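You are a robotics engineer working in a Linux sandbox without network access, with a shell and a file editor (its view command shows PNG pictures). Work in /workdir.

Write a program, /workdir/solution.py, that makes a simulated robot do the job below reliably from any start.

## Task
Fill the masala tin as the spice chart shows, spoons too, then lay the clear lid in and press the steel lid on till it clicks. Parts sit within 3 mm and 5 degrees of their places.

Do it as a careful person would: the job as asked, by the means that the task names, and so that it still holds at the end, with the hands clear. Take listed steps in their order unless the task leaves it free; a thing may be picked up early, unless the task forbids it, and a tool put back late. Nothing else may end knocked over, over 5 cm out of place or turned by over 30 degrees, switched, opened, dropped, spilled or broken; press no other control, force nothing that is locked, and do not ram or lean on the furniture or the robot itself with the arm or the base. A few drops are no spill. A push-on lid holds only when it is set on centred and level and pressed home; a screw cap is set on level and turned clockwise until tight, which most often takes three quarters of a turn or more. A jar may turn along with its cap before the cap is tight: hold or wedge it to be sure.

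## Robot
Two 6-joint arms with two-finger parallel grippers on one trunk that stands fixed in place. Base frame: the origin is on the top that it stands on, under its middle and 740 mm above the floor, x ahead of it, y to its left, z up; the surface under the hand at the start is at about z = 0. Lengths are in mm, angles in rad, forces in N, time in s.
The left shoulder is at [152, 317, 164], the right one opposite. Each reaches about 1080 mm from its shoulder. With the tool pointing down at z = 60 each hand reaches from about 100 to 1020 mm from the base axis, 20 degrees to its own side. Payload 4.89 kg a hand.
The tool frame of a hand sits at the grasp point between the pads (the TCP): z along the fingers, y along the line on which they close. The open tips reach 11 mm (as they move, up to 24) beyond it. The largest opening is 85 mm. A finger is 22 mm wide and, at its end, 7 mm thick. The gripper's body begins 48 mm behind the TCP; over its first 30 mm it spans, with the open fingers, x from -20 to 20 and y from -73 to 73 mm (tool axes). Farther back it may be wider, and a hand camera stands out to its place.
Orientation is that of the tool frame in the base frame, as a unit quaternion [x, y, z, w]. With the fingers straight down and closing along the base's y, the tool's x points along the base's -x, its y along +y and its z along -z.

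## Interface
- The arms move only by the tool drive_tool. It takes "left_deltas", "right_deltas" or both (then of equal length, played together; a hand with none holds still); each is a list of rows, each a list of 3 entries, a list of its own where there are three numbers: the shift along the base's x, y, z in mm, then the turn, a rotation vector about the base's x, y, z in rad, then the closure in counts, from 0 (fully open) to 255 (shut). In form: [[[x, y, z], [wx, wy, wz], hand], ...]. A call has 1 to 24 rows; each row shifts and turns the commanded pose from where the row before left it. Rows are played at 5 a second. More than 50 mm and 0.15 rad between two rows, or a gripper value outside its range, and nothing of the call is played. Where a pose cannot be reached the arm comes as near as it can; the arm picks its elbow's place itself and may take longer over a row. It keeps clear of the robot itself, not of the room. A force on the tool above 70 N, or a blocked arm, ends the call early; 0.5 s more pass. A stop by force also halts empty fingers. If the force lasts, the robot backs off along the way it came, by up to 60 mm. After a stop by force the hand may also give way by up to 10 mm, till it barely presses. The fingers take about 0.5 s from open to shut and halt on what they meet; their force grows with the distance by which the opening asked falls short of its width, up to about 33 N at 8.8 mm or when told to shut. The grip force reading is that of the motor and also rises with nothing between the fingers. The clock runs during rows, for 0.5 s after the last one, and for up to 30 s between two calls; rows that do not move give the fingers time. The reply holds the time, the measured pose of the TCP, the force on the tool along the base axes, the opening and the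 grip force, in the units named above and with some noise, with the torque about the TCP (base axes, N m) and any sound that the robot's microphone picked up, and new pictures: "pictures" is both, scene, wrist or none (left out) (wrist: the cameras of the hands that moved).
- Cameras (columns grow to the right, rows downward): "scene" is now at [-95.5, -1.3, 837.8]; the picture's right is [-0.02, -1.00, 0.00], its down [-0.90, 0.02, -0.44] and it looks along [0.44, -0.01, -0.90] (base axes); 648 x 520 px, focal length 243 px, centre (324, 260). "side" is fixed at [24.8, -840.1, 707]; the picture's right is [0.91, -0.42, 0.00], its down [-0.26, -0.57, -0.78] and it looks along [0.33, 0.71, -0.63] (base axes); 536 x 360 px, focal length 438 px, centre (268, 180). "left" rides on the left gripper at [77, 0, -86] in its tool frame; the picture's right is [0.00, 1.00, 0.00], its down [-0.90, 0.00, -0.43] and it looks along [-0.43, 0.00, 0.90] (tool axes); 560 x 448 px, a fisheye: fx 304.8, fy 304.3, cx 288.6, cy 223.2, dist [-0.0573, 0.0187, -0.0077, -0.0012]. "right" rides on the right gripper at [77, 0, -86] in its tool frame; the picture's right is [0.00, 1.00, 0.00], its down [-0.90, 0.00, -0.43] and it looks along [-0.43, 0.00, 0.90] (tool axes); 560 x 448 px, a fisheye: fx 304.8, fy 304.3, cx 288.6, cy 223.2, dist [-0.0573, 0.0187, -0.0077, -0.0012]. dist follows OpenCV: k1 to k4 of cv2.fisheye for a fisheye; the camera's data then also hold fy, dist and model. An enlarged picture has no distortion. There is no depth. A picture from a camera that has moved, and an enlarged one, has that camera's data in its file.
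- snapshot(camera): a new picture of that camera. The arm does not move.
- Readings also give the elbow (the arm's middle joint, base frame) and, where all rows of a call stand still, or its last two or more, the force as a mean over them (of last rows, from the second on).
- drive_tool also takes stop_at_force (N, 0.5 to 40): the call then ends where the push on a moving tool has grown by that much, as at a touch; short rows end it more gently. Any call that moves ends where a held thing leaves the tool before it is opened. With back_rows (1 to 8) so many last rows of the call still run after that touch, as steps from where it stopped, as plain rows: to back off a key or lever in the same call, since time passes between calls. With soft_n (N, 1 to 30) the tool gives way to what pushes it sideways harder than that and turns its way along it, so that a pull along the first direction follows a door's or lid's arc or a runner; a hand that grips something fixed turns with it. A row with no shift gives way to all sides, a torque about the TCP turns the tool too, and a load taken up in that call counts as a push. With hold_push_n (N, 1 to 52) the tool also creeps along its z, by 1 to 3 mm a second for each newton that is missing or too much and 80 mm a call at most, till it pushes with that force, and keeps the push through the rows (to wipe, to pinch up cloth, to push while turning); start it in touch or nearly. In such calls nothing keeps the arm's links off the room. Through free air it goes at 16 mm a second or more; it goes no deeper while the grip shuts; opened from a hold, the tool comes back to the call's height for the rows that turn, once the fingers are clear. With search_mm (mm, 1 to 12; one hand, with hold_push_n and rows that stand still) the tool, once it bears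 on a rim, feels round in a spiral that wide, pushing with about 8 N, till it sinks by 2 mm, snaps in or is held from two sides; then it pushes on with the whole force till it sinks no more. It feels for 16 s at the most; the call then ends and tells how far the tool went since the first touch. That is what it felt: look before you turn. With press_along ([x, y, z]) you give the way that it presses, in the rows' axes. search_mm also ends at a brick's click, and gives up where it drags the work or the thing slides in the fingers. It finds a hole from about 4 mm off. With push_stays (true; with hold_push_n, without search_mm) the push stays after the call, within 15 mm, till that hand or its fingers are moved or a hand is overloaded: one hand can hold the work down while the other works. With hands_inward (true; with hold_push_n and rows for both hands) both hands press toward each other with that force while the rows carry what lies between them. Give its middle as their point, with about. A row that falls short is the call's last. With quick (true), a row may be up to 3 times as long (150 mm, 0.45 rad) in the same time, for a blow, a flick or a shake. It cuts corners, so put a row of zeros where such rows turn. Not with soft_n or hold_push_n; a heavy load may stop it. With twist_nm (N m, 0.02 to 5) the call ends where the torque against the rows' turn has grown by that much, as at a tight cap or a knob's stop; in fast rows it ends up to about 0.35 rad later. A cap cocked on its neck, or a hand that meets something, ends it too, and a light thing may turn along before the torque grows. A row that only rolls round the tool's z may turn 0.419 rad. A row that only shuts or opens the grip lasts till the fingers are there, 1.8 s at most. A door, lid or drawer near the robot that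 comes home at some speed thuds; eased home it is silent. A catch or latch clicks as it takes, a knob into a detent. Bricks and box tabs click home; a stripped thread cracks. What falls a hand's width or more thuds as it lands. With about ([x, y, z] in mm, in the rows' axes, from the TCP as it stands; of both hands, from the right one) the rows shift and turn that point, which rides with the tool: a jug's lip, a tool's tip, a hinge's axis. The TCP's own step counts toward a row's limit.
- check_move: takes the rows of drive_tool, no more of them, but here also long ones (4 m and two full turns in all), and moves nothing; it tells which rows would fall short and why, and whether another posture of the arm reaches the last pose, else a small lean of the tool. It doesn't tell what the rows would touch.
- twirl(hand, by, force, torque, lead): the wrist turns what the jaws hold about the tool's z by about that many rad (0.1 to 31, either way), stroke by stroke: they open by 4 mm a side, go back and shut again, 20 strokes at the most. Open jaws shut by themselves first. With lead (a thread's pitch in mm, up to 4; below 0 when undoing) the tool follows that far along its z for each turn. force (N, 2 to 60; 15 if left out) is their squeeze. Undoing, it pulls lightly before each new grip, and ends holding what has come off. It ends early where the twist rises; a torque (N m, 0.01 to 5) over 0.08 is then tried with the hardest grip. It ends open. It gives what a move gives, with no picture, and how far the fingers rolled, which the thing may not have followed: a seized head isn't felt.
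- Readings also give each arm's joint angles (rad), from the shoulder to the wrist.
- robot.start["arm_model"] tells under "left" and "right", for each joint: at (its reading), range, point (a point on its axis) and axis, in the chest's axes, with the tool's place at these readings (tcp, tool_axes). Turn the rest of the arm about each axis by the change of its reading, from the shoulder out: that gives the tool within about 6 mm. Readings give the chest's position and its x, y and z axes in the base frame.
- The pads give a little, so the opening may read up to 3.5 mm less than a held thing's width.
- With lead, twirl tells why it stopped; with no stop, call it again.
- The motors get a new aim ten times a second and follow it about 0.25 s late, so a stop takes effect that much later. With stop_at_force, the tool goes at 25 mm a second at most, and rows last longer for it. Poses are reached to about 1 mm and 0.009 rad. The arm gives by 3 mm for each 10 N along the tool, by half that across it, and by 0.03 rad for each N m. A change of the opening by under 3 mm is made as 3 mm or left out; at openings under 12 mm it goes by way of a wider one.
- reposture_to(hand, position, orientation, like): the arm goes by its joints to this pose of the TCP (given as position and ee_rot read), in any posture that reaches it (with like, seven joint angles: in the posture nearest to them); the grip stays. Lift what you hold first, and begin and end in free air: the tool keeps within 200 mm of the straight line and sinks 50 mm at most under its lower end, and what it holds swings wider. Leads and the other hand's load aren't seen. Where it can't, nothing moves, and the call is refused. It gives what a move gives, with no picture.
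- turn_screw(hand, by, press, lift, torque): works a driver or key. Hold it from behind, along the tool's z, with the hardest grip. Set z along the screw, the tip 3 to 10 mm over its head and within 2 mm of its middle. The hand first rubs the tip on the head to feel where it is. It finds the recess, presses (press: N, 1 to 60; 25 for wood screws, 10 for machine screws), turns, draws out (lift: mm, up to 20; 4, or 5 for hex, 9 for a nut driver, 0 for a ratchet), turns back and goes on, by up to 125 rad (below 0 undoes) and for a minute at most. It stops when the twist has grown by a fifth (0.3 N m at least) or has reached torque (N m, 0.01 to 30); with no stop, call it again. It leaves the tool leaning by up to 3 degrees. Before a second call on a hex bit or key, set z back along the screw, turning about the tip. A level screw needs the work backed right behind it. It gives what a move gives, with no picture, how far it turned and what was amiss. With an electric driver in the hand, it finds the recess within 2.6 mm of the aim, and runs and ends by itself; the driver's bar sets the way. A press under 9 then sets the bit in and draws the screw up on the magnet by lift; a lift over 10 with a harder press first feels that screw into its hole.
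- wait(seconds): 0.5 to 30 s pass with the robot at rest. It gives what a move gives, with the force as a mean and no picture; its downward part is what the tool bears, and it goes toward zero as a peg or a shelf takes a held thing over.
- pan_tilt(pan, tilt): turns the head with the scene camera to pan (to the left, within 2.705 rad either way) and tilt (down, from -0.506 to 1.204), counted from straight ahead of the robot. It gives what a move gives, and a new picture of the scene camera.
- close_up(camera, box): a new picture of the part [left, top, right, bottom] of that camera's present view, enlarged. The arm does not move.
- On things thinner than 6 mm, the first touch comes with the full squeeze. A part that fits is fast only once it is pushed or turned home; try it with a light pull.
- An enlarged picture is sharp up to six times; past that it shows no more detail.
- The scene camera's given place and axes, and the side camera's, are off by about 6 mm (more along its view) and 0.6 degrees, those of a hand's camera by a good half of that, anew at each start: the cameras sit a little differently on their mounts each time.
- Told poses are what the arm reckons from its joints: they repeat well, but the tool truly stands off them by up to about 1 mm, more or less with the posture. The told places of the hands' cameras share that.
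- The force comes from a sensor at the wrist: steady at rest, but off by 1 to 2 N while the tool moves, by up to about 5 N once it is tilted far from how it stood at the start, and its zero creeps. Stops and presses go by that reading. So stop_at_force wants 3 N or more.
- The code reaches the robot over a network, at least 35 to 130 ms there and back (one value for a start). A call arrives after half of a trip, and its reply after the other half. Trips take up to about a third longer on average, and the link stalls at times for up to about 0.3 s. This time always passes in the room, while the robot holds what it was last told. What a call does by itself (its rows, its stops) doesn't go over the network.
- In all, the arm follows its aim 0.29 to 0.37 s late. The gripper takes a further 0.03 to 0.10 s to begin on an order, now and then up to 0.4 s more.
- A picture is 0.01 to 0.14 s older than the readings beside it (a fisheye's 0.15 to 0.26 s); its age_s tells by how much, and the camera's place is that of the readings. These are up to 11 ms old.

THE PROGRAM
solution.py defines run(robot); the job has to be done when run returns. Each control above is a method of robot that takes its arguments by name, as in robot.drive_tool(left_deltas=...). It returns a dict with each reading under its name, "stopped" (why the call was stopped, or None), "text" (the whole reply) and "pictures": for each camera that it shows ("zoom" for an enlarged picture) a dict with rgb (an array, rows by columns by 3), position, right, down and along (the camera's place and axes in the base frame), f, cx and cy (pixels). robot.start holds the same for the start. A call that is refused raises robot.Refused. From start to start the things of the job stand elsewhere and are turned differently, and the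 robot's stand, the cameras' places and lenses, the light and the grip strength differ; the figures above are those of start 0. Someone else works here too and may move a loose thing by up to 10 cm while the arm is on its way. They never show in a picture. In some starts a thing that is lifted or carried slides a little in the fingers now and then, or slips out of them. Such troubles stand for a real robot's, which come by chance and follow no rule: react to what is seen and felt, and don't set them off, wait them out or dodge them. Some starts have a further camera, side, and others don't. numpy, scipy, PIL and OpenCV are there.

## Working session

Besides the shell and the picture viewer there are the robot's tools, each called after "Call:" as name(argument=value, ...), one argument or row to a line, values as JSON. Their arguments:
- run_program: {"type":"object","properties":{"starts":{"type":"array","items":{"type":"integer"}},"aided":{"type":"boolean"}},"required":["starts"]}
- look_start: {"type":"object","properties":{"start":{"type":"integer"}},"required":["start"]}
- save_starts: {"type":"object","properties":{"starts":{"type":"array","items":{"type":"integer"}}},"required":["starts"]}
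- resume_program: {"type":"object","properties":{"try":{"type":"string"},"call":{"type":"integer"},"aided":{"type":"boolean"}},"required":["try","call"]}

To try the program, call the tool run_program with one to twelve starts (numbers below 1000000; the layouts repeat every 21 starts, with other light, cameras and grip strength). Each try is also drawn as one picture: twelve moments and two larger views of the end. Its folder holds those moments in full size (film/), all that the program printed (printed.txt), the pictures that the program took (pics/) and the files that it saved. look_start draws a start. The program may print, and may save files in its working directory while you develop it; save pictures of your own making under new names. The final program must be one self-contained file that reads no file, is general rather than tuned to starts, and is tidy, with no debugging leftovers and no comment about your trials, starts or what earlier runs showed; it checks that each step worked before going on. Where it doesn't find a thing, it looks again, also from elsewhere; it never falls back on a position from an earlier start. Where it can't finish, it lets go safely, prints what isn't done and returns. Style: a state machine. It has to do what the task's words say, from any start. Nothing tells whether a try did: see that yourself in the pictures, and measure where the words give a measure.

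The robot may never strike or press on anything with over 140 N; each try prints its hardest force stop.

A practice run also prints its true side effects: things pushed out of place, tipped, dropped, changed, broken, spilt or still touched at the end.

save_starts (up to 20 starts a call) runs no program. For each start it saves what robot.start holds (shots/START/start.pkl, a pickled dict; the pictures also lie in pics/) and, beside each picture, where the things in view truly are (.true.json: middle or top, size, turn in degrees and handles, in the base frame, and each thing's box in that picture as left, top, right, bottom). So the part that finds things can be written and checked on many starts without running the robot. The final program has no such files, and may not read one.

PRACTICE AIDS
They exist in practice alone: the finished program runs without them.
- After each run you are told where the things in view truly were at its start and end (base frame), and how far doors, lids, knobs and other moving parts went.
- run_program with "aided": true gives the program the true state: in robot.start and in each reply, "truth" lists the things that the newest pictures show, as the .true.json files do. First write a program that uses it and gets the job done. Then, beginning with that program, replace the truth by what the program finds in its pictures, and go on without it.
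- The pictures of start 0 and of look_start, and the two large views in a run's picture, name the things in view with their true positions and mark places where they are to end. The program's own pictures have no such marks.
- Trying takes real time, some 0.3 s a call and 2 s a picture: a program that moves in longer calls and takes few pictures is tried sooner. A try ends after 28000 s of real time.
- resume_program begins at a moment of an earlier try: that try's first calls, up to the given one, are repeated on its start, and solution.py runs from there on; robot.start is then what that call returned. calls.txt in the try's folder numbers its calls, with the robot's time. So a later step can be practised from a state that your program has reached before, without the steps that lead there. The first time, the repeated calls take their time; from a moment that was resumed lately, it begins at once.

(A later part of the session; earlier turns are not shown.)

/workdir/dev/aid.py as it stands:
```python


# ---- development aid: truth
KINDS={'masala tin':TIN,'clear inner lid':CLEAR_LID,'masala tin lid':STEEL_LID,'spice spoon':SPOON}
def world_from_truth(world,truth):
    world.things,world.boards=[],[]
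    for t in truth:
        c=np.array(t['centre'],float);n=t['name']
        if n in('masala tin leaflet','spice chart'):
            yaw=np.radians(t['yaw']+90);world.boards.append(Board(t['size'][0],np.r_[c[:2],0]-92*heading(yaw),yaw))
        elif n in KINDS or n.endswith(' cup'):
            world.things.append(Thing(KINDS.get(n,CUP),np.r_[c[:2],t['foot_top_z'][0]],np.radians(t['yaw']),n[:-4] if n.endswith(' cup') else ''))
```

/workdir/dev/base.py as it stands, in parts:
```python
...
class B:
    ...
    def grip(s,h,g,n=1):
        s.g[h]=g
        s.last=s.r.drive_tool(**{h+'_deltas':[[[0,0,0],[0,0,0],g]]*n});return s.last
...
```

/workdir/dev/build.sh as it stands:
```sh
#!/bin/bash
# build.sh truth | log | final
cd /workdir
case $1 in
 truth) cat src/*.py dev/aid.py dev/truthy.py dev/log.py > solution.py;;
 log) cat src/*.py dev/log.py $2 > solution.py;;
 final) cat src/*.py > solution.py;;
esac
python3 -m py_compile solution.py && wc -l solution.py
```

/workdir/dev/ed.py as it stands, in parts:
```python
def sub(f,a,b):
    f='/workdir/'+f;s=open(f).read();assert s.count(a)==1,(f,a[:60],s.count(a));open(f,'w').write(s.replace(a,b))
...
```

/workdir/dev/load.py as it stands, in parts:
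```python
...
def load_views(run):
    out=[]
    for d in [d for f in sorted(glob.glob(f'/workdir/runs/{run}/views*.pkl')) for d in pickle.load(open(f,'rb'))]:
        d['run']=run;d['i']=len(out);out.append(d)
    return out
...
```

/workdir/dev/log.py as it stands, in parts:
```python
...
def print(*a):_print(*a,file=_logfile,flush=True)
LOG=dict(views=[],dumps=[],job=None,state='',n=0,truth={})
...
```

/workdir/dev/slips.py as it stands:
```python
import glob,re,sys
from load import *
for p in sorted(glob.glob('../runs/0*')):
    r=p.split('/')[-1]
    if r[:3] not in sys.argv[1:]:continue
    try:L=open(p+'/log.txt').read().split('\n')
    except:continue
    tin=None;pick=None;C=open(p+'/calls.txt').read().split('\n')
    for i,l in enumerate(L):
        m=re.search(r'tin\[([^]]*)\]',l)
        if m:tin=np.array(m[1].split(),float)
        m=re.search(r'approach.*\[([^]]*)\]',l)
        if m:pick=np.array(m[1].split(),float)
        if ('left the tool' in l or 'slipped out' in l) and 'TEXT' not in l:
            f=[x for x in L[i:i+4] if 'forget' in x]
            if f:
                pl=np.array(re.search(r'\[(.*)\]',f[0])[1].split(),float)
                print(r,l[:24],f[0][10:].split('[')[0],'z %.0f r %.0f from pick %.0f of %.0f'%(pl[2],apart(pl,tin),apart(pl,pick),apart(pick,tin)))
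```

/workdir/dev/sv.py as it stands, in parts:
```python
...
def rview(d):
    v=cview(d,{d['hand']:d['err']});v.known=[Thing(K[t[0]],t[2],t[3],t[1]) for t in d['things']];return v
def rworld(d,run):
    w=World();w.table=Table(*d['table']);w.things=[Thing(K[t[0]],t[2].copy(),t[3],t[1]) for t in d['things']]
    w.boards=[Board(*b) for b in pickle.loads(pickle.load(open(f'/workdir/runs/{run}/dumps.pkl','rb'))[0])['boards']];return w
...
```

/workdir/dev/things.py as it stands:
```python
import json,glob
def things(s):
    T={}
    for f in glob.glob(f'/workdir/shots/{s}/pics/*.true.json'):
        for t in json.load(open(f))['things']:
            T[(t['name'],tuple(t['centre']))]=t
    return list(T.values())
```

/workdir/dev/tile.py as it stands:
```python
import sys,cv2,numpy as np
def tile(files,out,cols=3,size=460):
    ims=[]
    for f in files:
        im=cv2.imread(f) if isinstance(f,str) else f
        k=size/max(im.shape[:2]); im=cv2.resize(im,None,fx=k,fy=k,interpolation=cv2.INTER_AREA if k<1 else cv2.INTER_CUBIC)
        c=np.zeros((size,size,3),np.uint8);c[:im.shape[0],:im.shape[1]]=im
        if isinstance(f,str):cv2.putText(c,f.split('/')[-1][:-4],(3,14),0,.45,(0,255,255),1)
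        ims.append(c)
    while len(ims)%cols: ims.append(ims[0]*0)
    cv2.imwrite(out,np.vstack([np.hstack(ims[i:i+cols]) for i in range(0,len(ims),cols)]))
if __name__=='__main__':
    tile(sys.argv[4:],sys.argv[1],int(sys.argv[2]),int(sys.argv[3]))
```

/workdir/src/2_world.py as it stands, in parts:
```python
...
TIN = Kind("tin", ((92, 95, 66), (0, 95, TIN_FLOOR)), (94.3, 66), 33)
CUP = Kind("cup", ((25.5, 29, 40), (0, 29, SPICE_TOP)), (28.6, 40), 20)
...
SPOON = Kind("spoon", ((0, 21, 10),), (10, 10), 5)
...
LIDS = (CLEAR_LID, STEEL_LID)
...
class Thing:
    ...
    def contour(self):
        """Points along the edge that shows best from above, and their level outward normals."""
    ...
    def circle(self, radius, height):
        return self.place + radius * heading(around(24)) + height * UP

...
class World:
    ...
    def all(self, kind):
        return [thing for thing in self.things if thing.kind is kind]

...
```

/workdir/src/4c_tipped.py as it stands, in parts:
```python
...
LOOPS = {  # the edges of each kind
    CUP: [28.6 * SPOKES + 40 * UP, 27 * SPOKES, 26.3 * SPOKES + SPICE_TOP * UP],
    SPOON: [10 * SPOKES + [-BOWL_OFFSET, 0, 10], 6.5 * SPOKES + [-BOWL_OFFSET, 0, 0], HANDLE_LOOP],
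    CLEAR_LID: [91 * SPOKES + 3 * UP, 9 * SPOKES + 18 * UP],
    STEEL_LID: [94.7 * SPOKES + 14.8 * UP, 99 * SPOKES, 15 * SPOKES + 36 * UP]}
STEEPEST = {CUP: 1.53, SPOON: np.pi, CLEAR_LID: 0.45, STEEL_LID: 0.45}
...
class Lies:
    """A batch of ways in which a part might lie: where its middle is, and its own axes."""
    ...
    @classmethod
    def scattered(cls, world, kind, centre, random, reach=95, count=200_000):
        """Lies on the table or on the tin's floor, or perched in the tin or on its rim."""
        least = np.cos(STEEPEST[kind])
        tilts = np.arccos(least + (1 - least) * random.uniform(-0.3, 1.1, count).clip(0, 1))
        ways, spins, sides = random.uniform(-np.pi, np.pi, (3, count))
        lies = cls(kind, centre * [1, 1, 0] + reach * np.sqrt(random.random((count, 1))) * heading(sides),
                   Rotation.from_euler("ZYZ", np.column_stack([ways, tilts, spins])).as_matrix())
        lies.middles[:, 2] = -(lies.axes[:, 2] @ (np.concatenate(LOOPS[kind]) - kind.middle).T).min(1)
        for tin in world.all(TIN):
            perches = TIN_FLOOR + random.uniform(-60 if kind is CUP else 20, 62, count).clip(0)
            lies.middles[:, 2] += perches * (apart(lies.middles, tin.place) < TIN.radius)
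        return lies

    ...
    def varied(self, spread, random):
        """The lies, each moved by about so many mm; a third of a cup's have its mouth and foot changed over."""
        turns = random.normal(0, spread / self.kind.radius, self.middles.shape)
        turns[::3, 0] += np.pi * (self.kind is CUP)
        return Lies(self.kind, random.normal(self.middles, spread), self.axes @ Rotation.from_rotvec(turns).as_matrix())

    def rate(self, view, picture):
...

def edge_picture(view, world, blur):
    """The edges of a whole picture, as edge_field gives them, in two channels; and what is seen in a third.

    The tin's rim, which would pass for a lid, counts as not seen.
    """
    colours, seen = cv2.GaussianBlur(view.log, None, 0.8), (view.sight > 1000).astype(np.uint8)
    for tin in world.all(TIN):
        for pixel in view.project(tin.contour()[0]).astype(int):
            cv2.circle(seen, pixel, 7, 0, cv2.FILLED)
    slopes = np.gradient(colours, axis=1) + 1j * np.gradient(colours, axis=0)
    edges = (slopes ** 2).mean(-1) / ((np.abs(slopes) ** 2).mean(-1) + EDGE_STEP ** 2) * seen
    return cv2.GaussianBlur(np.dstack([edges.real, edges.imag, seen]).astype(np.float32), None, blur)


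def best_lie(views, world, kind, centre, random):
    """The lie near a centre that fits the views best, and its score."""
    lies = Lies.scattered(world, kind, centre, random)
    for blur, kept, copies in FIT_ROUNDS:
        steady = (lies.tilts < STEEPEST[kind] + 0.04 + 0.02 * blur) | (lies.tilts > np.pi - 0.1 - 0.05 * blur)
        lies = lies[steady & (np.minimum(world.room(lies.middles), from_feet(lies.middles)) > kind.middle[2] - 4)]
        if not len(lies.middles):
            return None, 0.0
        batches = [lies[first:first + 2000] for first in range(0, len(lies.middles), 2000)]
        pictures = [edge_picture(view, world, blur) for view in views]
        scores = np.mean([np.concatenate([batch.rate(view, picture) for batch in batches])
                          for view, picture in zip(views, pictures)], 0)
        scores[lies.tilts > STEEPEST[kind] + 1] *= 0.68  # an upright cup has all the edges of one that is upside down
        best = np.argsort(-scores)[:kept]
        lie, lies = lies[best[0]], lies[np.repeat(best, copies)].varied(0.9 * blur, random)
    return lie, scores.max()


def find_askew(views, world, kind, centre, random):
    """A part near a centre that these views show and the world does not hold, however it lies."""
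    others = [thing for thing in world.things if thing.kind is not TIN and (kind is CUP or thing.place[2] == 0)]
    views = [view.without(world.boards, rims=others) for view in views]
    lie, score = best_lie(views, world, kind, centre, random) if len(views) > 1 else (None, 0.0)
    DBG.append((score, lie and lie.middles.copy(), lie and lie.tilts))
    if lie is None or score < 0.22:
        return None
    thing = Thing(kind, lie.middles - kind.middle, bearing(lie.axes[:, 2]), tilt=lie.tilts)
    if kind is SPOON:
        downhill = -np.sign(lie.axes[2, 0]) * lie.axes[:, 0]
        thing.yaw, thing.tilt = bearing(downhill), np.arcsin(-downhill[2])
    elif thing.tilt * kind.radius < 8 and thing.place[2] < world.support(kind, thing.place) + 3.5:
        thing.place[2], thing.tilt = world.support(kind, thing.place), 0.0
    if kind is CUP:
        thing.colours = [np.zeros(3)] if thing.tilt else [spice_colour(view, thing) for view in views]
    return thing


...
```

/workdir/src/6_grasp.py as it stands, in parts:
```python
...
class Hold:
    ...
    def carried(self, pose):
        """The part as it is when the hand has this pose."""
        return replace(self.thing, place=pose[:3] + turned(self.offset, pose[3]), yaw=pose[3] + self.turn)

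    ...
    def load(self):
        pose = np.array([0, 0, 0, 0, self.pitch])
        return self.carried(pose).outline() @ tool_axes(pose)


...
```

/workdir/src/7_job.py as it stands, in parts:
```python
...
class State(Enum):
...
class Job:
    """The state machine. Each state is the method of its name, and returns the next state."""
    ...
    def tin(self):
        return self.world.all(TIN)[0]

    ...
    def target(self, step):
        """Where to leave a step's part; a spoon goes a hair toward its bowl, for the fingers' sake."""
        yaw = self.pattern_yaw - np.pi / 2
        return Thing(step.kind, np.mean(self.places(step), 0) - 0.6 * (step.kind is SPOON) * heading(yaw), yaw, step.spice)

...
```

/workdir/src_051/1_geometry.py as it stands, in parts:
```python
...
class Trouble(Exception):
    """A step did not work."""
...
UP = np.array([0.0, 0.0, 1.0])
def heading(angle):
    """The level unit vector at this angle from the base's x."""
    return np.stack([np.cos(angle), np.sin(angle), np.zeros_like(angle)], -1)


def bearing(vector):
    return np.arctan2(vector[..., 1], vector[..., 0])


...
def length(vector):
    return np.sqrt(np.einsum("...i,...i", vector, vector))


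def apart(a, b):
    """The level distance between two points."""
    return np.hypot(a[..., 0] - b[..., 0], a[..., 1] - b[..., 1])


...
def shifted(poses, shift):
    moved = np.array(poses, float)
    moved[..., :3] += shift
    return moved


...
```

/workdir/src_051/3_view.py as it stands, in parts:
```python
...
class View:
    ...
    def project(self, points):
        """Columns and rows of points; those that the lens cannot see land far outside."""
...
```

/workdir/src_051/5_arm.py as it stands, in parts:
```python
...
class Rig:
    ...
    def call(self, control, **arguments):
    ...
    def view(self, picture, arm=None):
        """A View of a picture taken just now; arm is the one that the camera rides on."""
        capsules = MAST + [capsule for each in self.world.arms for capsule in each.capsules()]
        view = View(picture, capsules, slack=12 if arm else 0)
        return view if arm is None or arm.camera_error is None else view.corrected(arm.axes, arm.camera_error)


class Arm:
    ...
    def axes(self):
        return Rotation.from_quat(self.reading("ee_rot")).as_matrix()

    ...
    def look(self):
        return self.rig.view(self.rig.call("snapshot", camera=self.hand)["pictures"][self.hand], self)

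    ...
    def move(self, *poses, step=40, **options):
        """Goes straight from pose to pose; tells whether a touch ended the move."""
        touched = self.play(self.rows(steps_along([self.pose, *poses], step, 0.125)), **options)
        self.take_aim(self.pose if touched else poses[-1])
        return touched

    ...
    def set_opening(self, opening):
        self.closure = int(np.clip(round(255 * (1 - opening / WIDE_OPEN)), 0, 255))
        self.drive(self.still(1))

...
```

```bash
cd /workdir/dev; python3 slips.py $(seq -f %03g 20 43) 051 2>&1 | tail -50 | cut -c1-200
```

```text
029_start16 put: stopped in row 6 (l clear lid  z 58 r 223 from pick 94 of 257
029_start4 put: stopped in row 12 ( coriander cup  z 85 r 25 from pick 185 of 207
031_start7 put: the mustard cup has mustard cup  z 16 r 58 from pick 27 of 84
031_start8 put: stopped in row 8 (l cardamom cup  z 89 r 105 from pick 87 of 190
032_start14 put: stopped in row 10 ( turmeric cup  z 75 r 137 from pick 65 of 202
032_start14 put: stopped in row 14 ( spoon  z 65 r 152 from pick 281 of 429
032_start16 grasp: stopped in row 4  turmeric cup  z 18 r 193 from pick 1 of 193
033_start10 grasp: stopped in row 3  spoon  z 10 r 197 from pick 13 of 184
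033_start14 put: stopped in row 10 ( spoon  z 93 r 119 from pick 112 of 191
038_start14 set_aside: stopped in ro clear lid  z 48 r 310 from pick 111 of 421
040_start23 put: stopped in row 13 ( salt cup  z 31 r 1 from pick 202 of 202
040_start23 put: stopped in row 18 ( spoon  z 64 r 236 from pick 337 of 453
040_start26 put: stopped in row 12 ( chilli cup  z 82 r 180 from pick 197 of 373
040_start27 put: stopped in row 13 ( spoon  z 81 r 117 from pick 229 of 337
040_start27 put: stopped in row 6 (r steel lid  z 52 r 300 from pick 91 of 392
040_start30 put: stopped in row 6 (l clear lid  z 82 r 226 from pick 64 of 289
040_start32 grasp: stopped in row 4  clear lid  z 14 r 307 from pick 4 of 307
040_start32 grasp: stopped in row 4  clear lid  z 14 r 253 from pick 1 of 254
042_start37 put: stopped in row 11 ( salt cup  z 78 r 2 from pick 460 of 460
042_start37 put: stopped in row 18 ( mustard cup  z 86 r 85 from pick 305 of 357
042_start40 put: stopped in row 21 ( coriander cup  z 84 r 106 from pick 232 of 189
042_start43 put: stopped in row 16 ( mustard cup  z 73 r 159 from pick 256 of 390
042_start43 put: stopped in row 17 ( cardamom cup  z 87 r 201 from pick 271 of 171
042_start43 put: stopped in row 16 ( spoon  z 71 r 150 from pick 196 of 249
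042_start46 put: stopped in row 11 ( chilli cup  z 43 r 172 from pick 65 of 208
042_start46 put: stopped in row 4 (r steel lid  z 47 r 296 from pick 73 of 368
051_start47 put: stopped in row 14 ( salt cup  z 80 r 43 from pick 158 of 181
051_start47 put: stopped in row 20 ( chilli cup  z 64 r 170 from pick 203 of 371
051_start47 put: stopped in row 6 (r cardamom cup  z 40 r 179 from pick 78 of 175
051_start54 put: stopped in row 15 ( coriander cup  z 82 r 110 from pick 193 of 167
051_start54 put: stopped in row 6 (l cardamom cup  z 58 r 162 from pick 78 of 220
051_start54 put: stopped in row 23 ( spoon  z 72 r 133 from pick 287 of 202
051_start55 put: stopped in row 7 (r cardamom cup  z 48 r 158 from pick 115 of 196
051_start58 put: stopped in row 13 ( steel lid  z 63 r 244 from pick 223 of 431
```

```bash
cd /workdir/dev; cat > t_sp.py <<'EOF'
"""spoon examinations"""
from sv import *
import time,glob,os
np.set_printoptions(suppress=True,precision=2,linewidth=220)
def groups(runs):
    G=[]
    for r in runs:
        g=[]
        for d in load_views(r):
            if d['state']=='examine' and len(g)<4:g.append(d);continue
            if g and g[0]['things'][-1][0]=='spoon':G.append((r,g))
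            g=[d] if d['state']=='examine' else []
    return G
def case(r,g):
    w=rworld(g[0],r);vs=[rview(d) for d in g];aim=w.things.pop().place
    T=[o for d in g for o in d['truth'] if 'spoon' in o['name'] and apart(np.array(o['centre']),aim)<120 and all(apart(np.array(o['centre']),c.place)>9 for c in w.all(SPOON))]
    return w,vs,aim,(T[0] if T else None)
def draw(vs,lie,name='t'):
    ims=[]
    for v in vs:
        P=v.project(lie.middles+(np.concatenate(LOOPS[SPOON])-SPOON.middle)@lie.axes.T);c=P.mean(0)
        M=np.array([[3,0,150-3*c[0]],[0,3,150-3*c[1]]]);im=cv2.warpAffine(v.picture['rgb'][...,::-1].copy(),M,(300,300),flags=cv2.INTER_CUBIC)
        for p in P*3+M[:,2]:cv2.circle(im,tuple(p.round().astype(int)),1,(255,0,255),-1)
        ims.append(im)
    while len(ims)<4:ims.append(ims[0]*0)
    return np.hstack(ims)
EOF
cat > /tmp/a.py <<'EOF'
import sys;sys.path.insert(0,'/workdir/dev')
from t_sp import *
import load
G=groups(['054_start43']);r,g=G[0];w,vs,aim,T=case(r,g);print(T,aim)
def sc(cls,world,kind,centre,random):
    n=100000;return Lies(kind,np.array(T['centre'])+random.normal(0,2,(n,3)),Rotation.random(n,random_state=1).as_matrix())
Lies.scattered=classmethod(sc)
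lie,s=best_lie(vs,w,SPOON,aim,np.random.default_rng(0));print(lie.middles,lie.tilts,s)
w.things=[t for t in w.things if t.kind is not TIN]
lie,s=best_lie(vs,w,SPOON,aim,np.random.default_rng(0));print(lie.middles,lie.tilts,s)
cv2.imwrite('/workdir/v/t.png',draw(vs,lie))
EOF
python3 /tmp/a.py
```

```text
{'name': 'spice spoon', 'centre': [367.0, 177.0, 71.0], 'size': [42.0, 20.0, 10.0], 'yaw': -95.0, 'tilt': 0, 'foot_top_z': [66.0, 77.0]} [366.97 177.28  20.  ]
[368.08 177.54  71.08] 0.14708546177325912 0.7177394479457597
[367.66 177.69  70.87] 0.0639662483190544 0.9684287252791166
```

View /workdir/v/t.png

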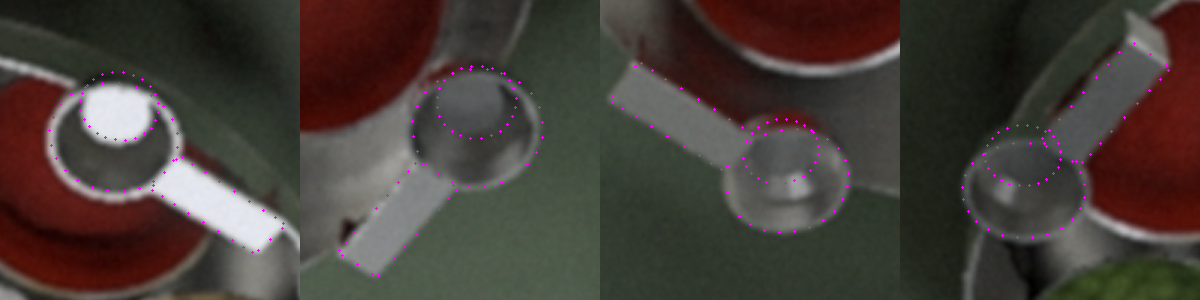

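```bash
cd /workdir/dev; cat ed.py; python3 - <<'EOF'
from ed import *
T='/workdir/src/4c_tipped.py'
sub(T,'''        """The lies, each moved by about so many mm; a third of a cup's have its mouth and foot changed over."""
        turns = random.normal(0, spread / self.kind.radius, self.middles.shape)
        turns[::3, 0] += np.pi * (self.kind is CUP)
        return Lies(self.kind, random.normal(self.middles, spread), self.axes @ Rotation.from_rotvec(turns).as_matrix())
''','''        """The lies, each moved by about so many mm; some are also turned over or spun, a spoon about its bowl."""
        turns = random.normal(0, spread / self.kind.radius, self.middles.shape)
        turns[::3, 0] += np.pi * (self.kind not in LIDS)
        turns[::2, 2] += random.uniform(-np.pi, np.pi, len(turns[::2]))
        axes = self.axes @ Rotation.from_euler("XYZ", turns).as_matrix()
        pivot = (LOOPS[SPOON][0].mean(0) - SPOON.middle) * (self.kind is SPOON)
        return Lies(self.kind, random.normal(self.middles + (self.axes - axes) @ pivot, spread), axes)
''')
sub(T,'''    def scattered(cls, world, kind, centre, random, reach=95, count=200_000):
        """Lies on the table or on the tin's floor, or perched in the tin or on its rim."""
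        least = np.cos(STEEPEST[kind])
''','''    def scattered(cls, world, kind, centre, random, count=200_000):
        """Lies on the table or on the tin's floor, or perched in the tin or on its rim."""
        least, reach = np.cos(STEEPEST[kind]), 55 if kind is SPOON else 95
''')
sub(T,"if lie is None or score < 0.22:","if score < (0.58 if kind is SPOON else 0.22):")
sub(T,"random.uniform(-60 if kind is CUP else 20, 62, count).clip(0)","random.uniform(-60 if kind is CUP else 10, 66, count).clip(0, 62)")
sub(T,"< TIN.radius)\n        return lies","< TIN.radius + 5)\n        return lies")
EOF
cat >> t_sp.py <<'EOF'
if __name__=='__main__':
  ims=[]
  G=pickle.load(open('sp.pkl','rb'))
  for k,(r,g) in enumerate(G):
    if len(sys.argv)>2 and str(k) not in sys.argv[2:]:continue
    w,vs,aim,T=case(r,g);out=[];t0=time.time();B=[]
    _b=best_lie
    import load
    def bl(*a):B.append(_b(*a));return B[-1]
    load.best_lie=bl
    for s in range(int(sys.argv[1]) if T else 1):
        f=find_askew(vs,w,SPOON,aim,np.random.default_rng(s));lie,sc=B[-1]
        out.append('%.2f'%sc+(' e%.0f t%.0f'%(length(lie.middles-T['centre']),np.degrees(lie.tilts)) if T and lie else '')+('' if f else ' -'))
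    if B[0][0]:ims.append(draw(vs,max(B,key=lambda b:b[1])[0]))
    print(k,r[4:],g[0]['i'],len(g),T and 'tilt %d z %d r %d off %d'%(T['tilt'],T['centre'][2],apart(np.array(T['centre']),w.all(TIN)[0].place),apart(np.array(T['centre']),aim)),out,'%.1fs'%((time.time()-t0)/len(out)),flush=True)
  cv2.imwrite('/workdir/v/t.png',np.vstack(ims[:5]))
EOF
python3 -c "
from t_sp import *
pickle.dump(groups(['054_start43'])[:2],open('sp.pkl','wb'))"; python3 t_sp.py 4
```

```text
def sub(f,a,b):
    f='/workdir/'+f;s=open(f).read();assert s.count(a)==1,(f,a[:60],s.count(a));open(f,'w').write(s.replace(a,b))
def between(f,a,b,new):
    f='/workdir/'+f;s=open(f).read();assert s.count(a)==1,(f,a,s.count(a));i=s.index(a);k=s.index(b,i+len(a)) if b else len(s);open(f,'w').write(s[:i]+new+s[k:])
G,W,V,S,A,P,J='src/1_geometry.py','src/2_world.py','src/3_view.py','src/4a_vision.py','src/5_arm.py','src/6_grasp.py','src/7_job.py'
C='src/4b_chart.py'
0 start43 7 4 tilt 0 z 71 r 90 off 0 ['0.44 e106 t51', '0.45 e62 t60', '0.43 e62 t54', '0.45 e106 t40'] 8.6s
1 start43 14 4 None ['0.33'] 9.8sTraceback (most recent call last):
  File "<stdin>", line 3, in <module>
  File "/workdir/dev/ed.py", line 2, in sub
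    f='/workdir/'+f;s=open(f).read();assert s.count(a)==1,(f,a[:60],s.count(a));open(f,'w').write(s.replace(a,b))
                      ~~~~^^^
FileNotFoundError: [Errno 2] No such file or directory: '/workdir//workdir/src/4c_tipped.py'
```

```bash
cd /workdir/dev; echo "T='src/4c_tipped.py'" >> ed.py; python3 - <<'EOF'
from ed import *
sub(T,'''        """The lies, each moved by about so many mm; a third of a cup's have its mouth and foot changed over."""
        turns = random.normal(0, spread / self.kind.radius, self.middles.shape)
        turns[::3, 0] += np.pi * (self.kind is CUP)
        return Lies(self.kind, random.normal(self.middles, spread), self.axes @ Rotation.from_rotvec(turns).as_matrix())
''','''        """The lies, each moved by about so many mm; some are also turned over or spun, a spoon about its bowl."""
        turns = random.normal(0, spread / self.kind.radius, self.middles.shape)
        turns[::3, 0] += np.pi * (self.kind not in LIDS)
        turns[::2, 2] += random.uniform(-np.pi, np.pi, len(turns[::2]))
        axes = self.axes @ Rotation.from_euler("XYZ", turns).as_matrix()
        pivot = (LOOPS[SPOON][0].mean(0) - SPOON.middle) * (self.kind is SPOON)
        return Lies(self.kind, random.normal(self.middles + (self.axes - axes) @ pivot, spread), axes)
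''')
sub(T,'''    def scattered(cls, world, kind, centre, random, reach=95, count=200_000):
        """Lies on the table or on the tin's floor, or perched in the tin or on its rim."""
        least = np.cos(STEEPEST[kind])
''','''    def scattered(cls, world, kind, centre, random, count=200_000):
        """Lies on the table or on the tin's floor, or perched in the tin or on its rim."""
        least, reach = np.cos(STEEPEST[kind]), 55 if kind is SPOON else 95
''')
sub(T,"if lie is None or score < 0.22:","if score < (0.58 if kind is SPOON else 0.22):")
sub(T,"random.uniform(-60 if kind is CUP else 20, 62, count).clip(0)","random.uniform(-60 if kind is CUP else 10, 66, count).clip(0, 62)")
sub(T,"< TIN.radius)\n        return lies","< TIN.radius + 5)\n        return lies")
EOF
python3 t_sp.py 6
```

```text
0 start43 7 4 tilt 0 z 71 r 90 off 0 ['0.44 e63 t63 -', '0.59 e1 t2', '0.45 e62 t66 -', '0.44 e62 t62 -', '0.67 e2 t14', '0.67 e1 t10'] 7.7s
1 start43 14 4 None ['0.35 -'] 8.1s
```

```bash
cd /workdir/dev; python3 - <<'EOF'
from ed import *
sub(T,"def edge_picture(view, world, blur):","def edge_picture(view, decoys, blur):")
sub(T,"    The tin's rim, which would pass for a lid, counts as not seen.","    The rims of the decoys, which would pass for the part that is sought, count as not seen.")
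sub(T,'''    for tin in world.all(TIN):
        for pixel in view.project(tin.contour()[0]).astype(int):''','''    for decoy in decoys:
        for pixel in view.project(decoy.contour()[0]).astype(int):''')
sub(T,"pictures = [edge_picture(view, world, blur) for view in views]","pictures = [edge_picture(view, world.all(TIN) if kind in LIDS else [], blur) for view in views]")
EOF
python3 t_sp.py 6
cat > x_rims2.py <<'EOF'

_set_in=Job.set_in
RNG=np.random.default_rng()
XN=Counter()
def _trial(self,pose,above):
    arm,step=self.arm,self.step
    if step.kind is not SPOON or XN[step.slot]>1:return _set_in(self,pose,above)
    XN[step.slot]+=1;step.tries.clear();self.troubles.clear();step.failed.clear()
    goal=self.tin.place+RNG.uniform(62,100)*heading(bearing(self.target(step).place-self.tin.place)+RNG.uniform(-.5,.5))
    try:arm.move(shifted(above,(goal-self.target(step).place)*[1,1,0]+6*UP))
    except Trouble:pass
    at=self.hold.carried(arm.pose).place*[1,1,0]
    arm.set_opening(self.hold.grip.width+22);arm.move(shifted(arm.pose,15*UP+15*heading(RNG.uniform(0,7))));arm.set_opening(0)
    v=arm.look()
    t=sorted([t for t in self.rig.call('pan_tilt',pan=0,tilt=1.15)['truth']+v.truth if 'spoon' in t['name']],key=lambda t:apart(np.array(t['centre']),at))
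    for f in (print,_print):
        f('DROP',LOG['n'],*(['r %.0f'%apart(np.array(t[0]['centre']),self.tin.place),'z',t[0]['centre'][2],'t',t[0]['tilt']] if t else []))
    raise Trouble('dropped')
Job.set_in=_trial
_ap=Job.approach
def _a(self):
    if self.step.kind in LIDS:_print('SPOONS DONE');return State.FINISH
    if len(self.troubles)>5:return State.FINISH
    return _ap(self)
Job.approach=_a
_fa2=find_askew
def find_askew(views,world,kind,centre,random):
    r=_fa2(views,world,kind,centre,random)
    if kind is not SPOON:return r
    T=[np.array(o['centre']) for v in views for o in v.truth if 'spoon' in o['name'] and apart(np.array(o['centre']),centre)<70 and all(apart(np.array(o['centre']),c.place)>9 for c in world.all(SPOON))]
    if r is None and not T or r and T and length(r.place+kind.middle-T[0])<8:return r
    for f in (print,_print):f('WRONG' if r else 'MISSED',views[0].index)
    if not T:return None
    old=Lies.scattered;n=100000
    Lies.scattered=lambda *a:Lies(kind,T[0]+random.normal(0,2,(n,3)),Rotation.random(n,random_state=1).as_matrix())
    try:return _fa2(views,world,kind,centre,random)
    finally:Lies.scattered=old
EOF
./build.sh log dev/x_rims2.py
```

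```text
0 start43 7 4 tilt 0 z 71 r 90 off 0 ['0.44 e61 t65 -', '0.43 e61 t71 -', '0.45 e63 t65 -', '0.90 e1 t3', '0.44 e63 t61 -', '0.93 e1 t5'] 7.6s
1 start43 14 4 None ['0.37 -'] 7.8s
2365 solution.py
```

Call:
run_program(
  starts=[59,60,61,62,64,65],
  aided=true,
)

```text
start 59: the program ran to its end; ended at 917 s after 661 calls; force stops 0; side effects: none; picture: runs/055_start59/film.png
truly, at the start (base frame, mm): masala tin middle [329.0, 96.0, 33.0], turned -94.0 degrees; salt cup middle [374.0, -198.0, 20.0], turned 79.0 degrees; turmeric cup middle [92.0, -34.0, 20.0], turned 4.0 degrees; mustard cup middle [504.0, 351.0, 20.0], turned 66.0 degrees; coriander cup middle [183.0, 200.0, 20.0], turned 169.0 degrees; chilli cup middle [316.0, 248.0, 20.0], turned -162.0 degrees; cardamom cup middle [465.0, -76.0, 20.0], turned 60.0 degrees; cumin cup middle [411.0, 245.0, 20.0], turned 155.0 degrees; spice spoon middle [303.0, 333.0, 5.0], turned -30.0 degrees; spice spoon middle [373.0, 367.0, 5.0], turned 19.0 degrees; clear inner lid middle [324.0, 539.0, 9.0], turned 96.0 degrees; masala tin lid middle [153.0, -253.0, 18.0], turned -174.0 degrees; spice chart middle [645.0, -41.0, 133.0], turned -97.0 degrees; masala tin leaflet middle [663.0, 359.0, 133.0], turned -94.0 degrees
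truly, at the end (base frame, mm): masala tin middle [329.0, 95.0, 33.0], turned -94.0 degrees; salt cup middle [328.0, 95.0, 24.0], turned 130.0 degrees; turmeric cup middle [270.0, 98.0, 24.0], turned -126.0 degrees; mustard cup middle [296.0, 45.0, 24.0], turned 105.0 degrees; coriander cup middle [357.0, 41.0, 24.0], turned 146.0 degrees; chilli cup middle [390.0, 92.0, 24.0], turned -97.0 degrees; cardamom cup middle [363.0, 145.0, 24.0], turned 70.0 degrees; cumin cup middle [302.0, 149.0, 24.0], turned 65.0 degrees; spice spoon middle [389.0, 93.0, 33.0], turned -93.0 degrees; spice spoon middle [258.0, 97.0, 40.0], turned -92.0 degrees; clear inner lid middle [324.0, 539.0, 9.0], turned 96.0 degrees; masala tin lid middle [153.0, -253.0, 18.0], turned -174.0 degrees; masala tin leaflet middle [663.0, 359.0, 133.0], turned -94.0 degrees
DROP 284 r 202 z 5.0 t 0
DROP 355 r 156 z 5.0 t 180
DROP 479 r 72 z 40.0 t 26
JUDGE salt 1.0 ring [0.7 0.8 0.6 1.5 0.2 1. ] yaw -3.2 spoons [(1.5, 0, 33.0), (10.7, 1, 40.0)] lids [(444.0, 9.0), (390.0, 18.0)] tilts [('spice spoon', 26)]
closed False troubles ['dropped'] tries salt cup:ap4pu1nu1 chilli cup:ap1pu1nu1 cumin cup:ap1pu1nu1 chilli spoon:ap4pu1nu1 turmeric spoon:nu8

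start 60: the program ran to its end; ended at 953 s after 631 calls; force stops 0; side effects: none; picture: runs/055_start60/film.png
truly, at the start (base frame, mm): masala tin middle [320.0, 129.0, 33.0], turned -102.0 degrees; salt cup middle [119.0, 56.0, 20.0], turned -131.0 degrees; turmeric cup middle [485.0, 141.0, 20.0], turned 137.0 degrees; mustard cup middle [530.0, 294.0, 20.0], turned -14.0 degrees; coriander cup middle [246.0, 327.0, 20.0], turned -48.0 degrees; chilli cup middle [114.0, 157.0, 20.0], turned -118.0 degrees; cardamom cup middle [332.0, -67.0, 20.0], turned -103.0 degrees; cumin cup middle [439.0, -79.0, 20.0], turned -2.0 degrees; spice spoon middle [467.0, 353.0, 5.0], turned -140.0 degrees; spice spoon middle [527.0, 524.0, 5.0], turned -60.0 degrees; clear inner lid middle [270.0, 516.0, 9.0], turned 39.0 degrees; masala tin lid middle [234.0, -251.0, 18.0], turned -104.0 degrees; spice chart middle [601.0, -183.0, 133.0], turned -111.0 degrees; masala tin leaflet middle [691.0, 324.0, 133.0], turned -101.0 degrees
truly, at the end (base frame, mm): masala tin middle [320.0, 129.0, 33.0], turned -102.0 degrees; salt cup middle [321.0, 128.0, 24.0], turned -55.0 degrees; turmeric cup middle [261.0, 140.0, 24.0], turned 129.0 degrees; mustard cup middle [281.0, 83.0, 24.0], turned 26.0 degrees; coriander cup middle [340.0, 72.0, 24.0], turned 62.0 degrees; chilli cup middle [380.0, 117.0, 24.0], turned 115.0 degrees; cardamom cup middle [361.0, 175.0, 24.0], turned -110.0 degrees; cumin cup middle [300.0, 186.0, 24.0], turned -117.0 degrees; spice spoon middle [381.0, 294.0, 8.0], turned 94.0 degrees; spice spoon middle [527.0, 524.0, 5.0], turned -60.0 degrees; clear inner lid middle [270.0, 516.0, 9.0], turned 39.0 degrees; masala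 tin lid middle [234.0, -251.0, 18.0], turned -104.0 degrees
DROP 271 r 60 z 44.0 t 83
MISSED 69
MISSED 82
JUDGE salt 1.4 ring [0.8 0.2 0.6 0.6 0.2 1.4] yaw -10.9 spoons [(176.4, -165, 8.0), (432.4, 41, 5.0)] lids [(390.2, 9.0), (389.6, 18.0)] tilts [('spice spoon', 88)]
closed False troubles ['dropped'] tries

start 61: the program ran to its end; ended at 1438 s after 1003 calls; force stops 1, the hardest at 123 N; side effects: none; picture: runs/055_start61/film.png
truly, at the start (base frame, mm): masala tin middle [321.0, 114.0, 33.0], turned 81.0 degrees; salt cup middle [60.0, 106.0, 20.0], turned -51.0 degrees; turmeric cup middle [439.0, -214.0, 20.0], turned -80.0 degrees; mustard cup middle [479.0, 426.0, 20.0], turned 157.0 degrees; coriander cup middle [180.0, 285.0, 20.0], turned -20.0 degrees; chilli cup middle [355.0, 357.0, 20.0], turned 0.0 degrees; cardamom cup middle [455.0, -87.0, 20.0], turned 128.0 degrees; cumin cup middle [481.0, 31.0, 20.0], turned 84.0 degrees; spice spoon middle [365.0, 567.0, 5.0], turned 40.0 degrees; spice spoon middle [494.0, 138.0, 5.0], turned 72.0 degrees; clear inner lid middle [224.0, 536.0, 9.0], turned 168.0 degrees; masala tin lid middle [171.0, -190.0, 18.0], turned 98.0 degrees; spice chart middle [619.0, -116.0, 133.0], turned -96.0 degrees; masala tin leaflet middle [688.0, 329.0, 133.0], turned -95.0 degrees
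truly, at the end (base frame, mm): masala tin middle [321.0, 114.0, 33.0], turned 81.0 degrees; salt cup middle [321.0, 114.0, 24.0], turned 0.0 degrees; turmeric cup middle [261.0, 123.0, 24.0], turned 62.0 degrees; mustard cup middle [285.0, 67.0, 24.0], turned -177.0 degrees; coriander cup middle [344.0, 57.0, 24.0], turned -33.0 degrees; chilli cup middle [380.0, 106.0, 24.0], turned -7.0 degrees; cardamom cup middle [357.0, 162.0, 24.0], turned 134.0 degrees; cumin cup middle [298.0, 171.0, 24.0], turned 31.0 degrees; spice spoon middle [239.0, 123.0, 50.0], turned -173.0 degrees; spice spoon middle [380.0, 106.0, 33.0], turned -97.0 degrees; clear inner lid middle [224.0, 536.0, 9.0], turned 168.0 degrees; masala tin lid middle [171.0, -190.0, 18.0], turned 98.0 degrees
DROP 282 r 197 z 5.0 t 0
DROP 325 r 191 z 5.0 t 0
DROP 399 r 221 z 5.0 t 180
DROP 505 r 84 z 49.0 t 58
MISSED 125
JUDGE salt 0.0 ring [1.  1.  1.3 0.8 1.  1.1] yaw -7.8 spoons [(22.1, -75, 50.0), (1.0, 1, 33.0)] lids [(433.0, 9.0), (339.0, 18.0)] tilts [('spice spoon', 71)]
closed False troubles ['dropped', 'the right arm fell short of its aim', 'the fingers met something on the way to the spoon', 'stopped in row 19 (left hand): the force on the tool passed its limit ', 'the fingers did not close on the spoon'] tries salt cup:ap2pu1nu1 mustard cup:ap1pu1nu2 turmeric cup:ap1pu1nu2 chilli cup:ap1pu1nu1 turmeric spoon:ap5

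start 62: the program ran to its end; ended at 941 s after 702 calls; force stops 0; side effects: none; picture: runs/055_start62/film.png
truly, at the start (base frame, mm): masala tin middle [331.0, -90.0, 33.0], turned -91.0 degrees; salt cup middle [366.0, -262.0, 20.0], turned 112.0 degrees; turmeric cup middle [70.0, -145.0, 20.0], turned 89.0 degrees; mustard cup middle [331.0, 95.0, 20.0], turned 145.0 degrees; coriander cup middle [499.0, -70.0, 20.0], turned -162.0 degrees; chilli cup middle [151.0, -98.0, 20.0], turned -5.0 degrees; cardamom cup middle [489.0, 66.0, 20.0], turned -85.0 degrees; cumin cup middle [488.0, -168.0, 20.0], turned 74.0 degrees; spice spoon middle [415.0, 54.0, 5.0], turned 71.0 degrees; spice spoon middle [488.0, 363.0, 5.0], turned 65.0 degrees; clear inner lid middle [151.0, 177.0, 9.0], turned 51.0 degrees; masala tin lid middle [297.0, -448.0, 18.0], turned -85.0 degrees; spice chart middle [651.0, -230.0, 133.0], turned -95.0 degrees; masala tin leaflet middle [675.0, 146.0, 133.0], turned -95.0 degrees
truly, at the end (base frame, mm): masala tin middle [331.0, -90.0, 33.0], turned -91.0 degrees; salt cup middle [331.0, -90.0, 24.0], turned 165.0 degrees; turmeric cup middle [271.0, -85.0, 24.0], turned 4.0 degrees; mustard cup middle [298.0, -141.0, 24.0], turned 54.0 degrees; coriander cup middle [357.0, -145.0, 24.0], turned 126.0 degrees; chilli cup middle [392.0, -94.0, 24.0], turned -46.0 degrees; cardamom cup middle [366.0, -41.0, 24.0], turned -24.0 degrees; cumin cup middle [306.0, -35.0, 24.0], turned -21.0 degrees; spice spoon middle [330.0, -108.0, 45.0], turned -132.0 degrees; spice spoon middle [488.0, 363.0, 5.0], turned 65.0 degrees; clear inner lid middle [151.0, 177.0, 9.0], turned 51.0 degrees; masala tin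 lid middle [297.0, -448.0, 18.0], turned -85.0 degrees
DROP 331 r 18 z 45.0 t 130
MISSED 89
JUDGE salt 0.0 ring [1.  0.4 1.7 0.4 1.1 1.1] yaw -4.5 spoons [(62.7, -37, 45.0), (467.9, 160, 5.0)] lids [(322.0, 9.0), (359.6, 18.0)] tilts [('spice spoon', 130)]
closed False troubles ['dropped'] tries turmeric cup:ap3pu2 coriander cup:ap1pu1nu1

start 64: the program ran to its end; ended at 1286 s after 847 calls; force stops 1, the hardest at 82 N; side effects: none; picture: runs/055_start64/film.png
truly, at the start (base frame, mm): masala tin middle [276.0, 186.0, 33.0], turned -96.0 degrees; salt cup middle [292.0, -178.0, 20.0], turned 54.0 degrees; turmeric cup middle [109.0, 22.0, 20.0], turned -161.0 degrees; mustard cup middle [420.0, 549.0, 20.0], turned 149.0 degrees; coriander cup middle [445.0, 171.0, 20.0], turned 36.0 degrees; chilli cup middle [214.0, 345.0, 20.0], turned -109.0 degrees; cardamom cup middle [222.0, 0.0, 20.0], turned 123.0 degrees; cumin cup middle [362.0, -2.0, 20.0], turned 158.0 degrees; spice spoon middle [480.0, 447.0, 5.0], turned -5.0 degrees; spice spoon middle [382.0, 412.0, 5.0], turned 160.0 degrees; clear inner lid middle [246.0, 589.0, 9.0], turned 83.0 degrees; masala tin lid middle [90.0, -210.0, 18.0], turned 163.0 degrees; spice chart middle [583.0, -80.0, 133.0], turned -91.0 degrees
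truly, at the end (base frame, mm): masala tin middle [291.0, 195.0, 33.0], turned -95.0 degrees; salt cup middle [290.0, 196.0, 24.0], turned 144.0 degrees; turmeric cup middle [230.0, 201.0, 24.0], turned -164.0 degrees; mustard cup middle [256.0, 146.0, 24.0], turned 161.0 degrees; coriander cup middle [317.0, 140.0, 24.0], turned 3.0 degrees; chilli cup middle [351.0, 190.0, 24.0], turned -160.0 degrees; cardamom cup middle [325.0, 245.0, 24.0], turned -149.0 degrees; cumin cup middle [265.0, 250.0, 24.0], turned 117.0 degrees; spice spoon middle [480.0, 447.0, 5.0], turned -5.0 degrees; spice spoon middle [352.0, 146.0, 23.0], turned 81.0 degrees; clear inner lid middle [246.0, 589.0, 9.0], turned 83.0 degrees; masala tin lid middle [90.0, -210.0, 18.0], turned 163.0 degrees; masala tin leaflet middle [653.0, 424.0, 133.0], turned -93.0 degrees
DROP 289 r 38 z 46.0 t 41
MISSED 72
MISSED 77
DROP 404 r 79 z 23.0 t 88
MISSED 101
JUDGE salt 1.4 ring [0.3 0.4 0.7 1.1 0.4 0.7] yaw -4.9 spoons [(287.6, 90, 5.0), (43.8, 176, 23.0)] lids [(396.6, 9.0), (452.1, 18.0)] tilts [('spice spoon', 88)]
closed False troubles ['dropped', 'the fingers did not close on the spoon', 'stopped in row 18 (left hand): the force on the tool passed its limit ', 'the fingers met something on the way to the spoon', 'stopped in row 3 (left hand): the held thing left the tool; the comman'] tries salt cup:ap2pu1nu1 mustard cup:ap1pu1nu2 turmeric cup:ap1pu1nu3 chilli cup:ap2pu1nu1 cumin cup:ap1pu1nu1 cardamom cup:ap1pu1nu1 chilli spoon:ap9

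start 65: the program ran to its end; ended at 798 s after 499 calls; force stops 0; side effects: none; picture: runs/055_start65/film.png
truly, at the start (base frame, mm): masala tin middle [293.0, 140.0, 33.0], turned -101.0 degrees; salt cup middle [298.0, -62.0, 20.0], turned -100.0 degrees; turmeric cup middle [429.0, -82.0, 20.0], turned 62.0 degrees; mustard cup middle [465.0, 570.0, 20.0], turned -35.0 degrees; coriander cup middle [109.0, 280.0, 20.0], turned -41.0 degrees; chilli cup middle [553.0, 457.0, 20.0], turned 115.0 degrees; cardamom cup middle [428.0, 36.0, 20.0], turned -141.0 degrees; cumin cup middle [192.0, -31.0, 20.0], turned -10.0 degrees; spice spoon middle [477.0, 200.0, 5.0], turned 28.0 degrees; spice spoon middle [352.0, 588.0, 5.0], turned 171.0 degrees; clear inner lid middle [329.0, 421.0, 9.0], turned -109.0 degrees; masala tin lid middle [176.0, -214.0, 18.0], turned 147.0 degrees; spice chart middle [570.0, -189.0, 133.0], turned -99.0 degrees; masala tin leaflet middle [695.0, 326.0, 133.0], turned -104.0 degrees
truly, at the end (base frame, mm): masala tin middle [293.0, 140.0, 33.0], turned -101.0 degrees; salt cup middle [294.0, 141.0, 24.0], turned -85.0 degrees; turmeric cup middle [233.0, 151.0, 24.0], turned 148.0 degrees; mustard cup middle [253.0, 94.0, 24.0], turned -34.0 degrees; coriander cup middle [314.0, 82.0, 24.0], turned -44.0 degrees; chilli cup middle [353.0, 128.0, 24.0], turned 99.0 degrees; cardamom cup middle [333.0, 184.0, 24.0], turned -166.0 degrees; cumin cup middle [273.0, 197.0, 24.0], turned -38.0 degrees; spice spoon middle [344.0, 109.0, 39.0], turned -125.0 degrees; spice spoon middle [352.0, 588.0, 5.0], turned 171.0 degrees; clear inner lid middle [329.0, 421.0, 9.0], turned -109.0 degrees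; masala tin lid middle [176.0, -214.0, 18.0], turned 147.0 degrees
DROP 353 r 61 z 39.0 t 20
JUDGE salt 1.4 ring [0.8 1.5 0.5 0.8 0.3 1.7] yaw -11.0 spoons [(21.2, -24, 39.0), (452.3, -88, 5.0)] lids [(283.3, 9.0), (372.8, 18.0)] tilts [('spice spoon', 19)]
closed False troubles ['dropped', 'the fingers met something on the way to the spoon', 'the fingers met something on the way to the spoon', 'the fingers met something on the way to the spoon', 'the fingers met something on the way to the spoon'] tries turmeric cup:ap3pu1nu1 cardamom cup:ap3pu2 chilli spoon:ap5
```

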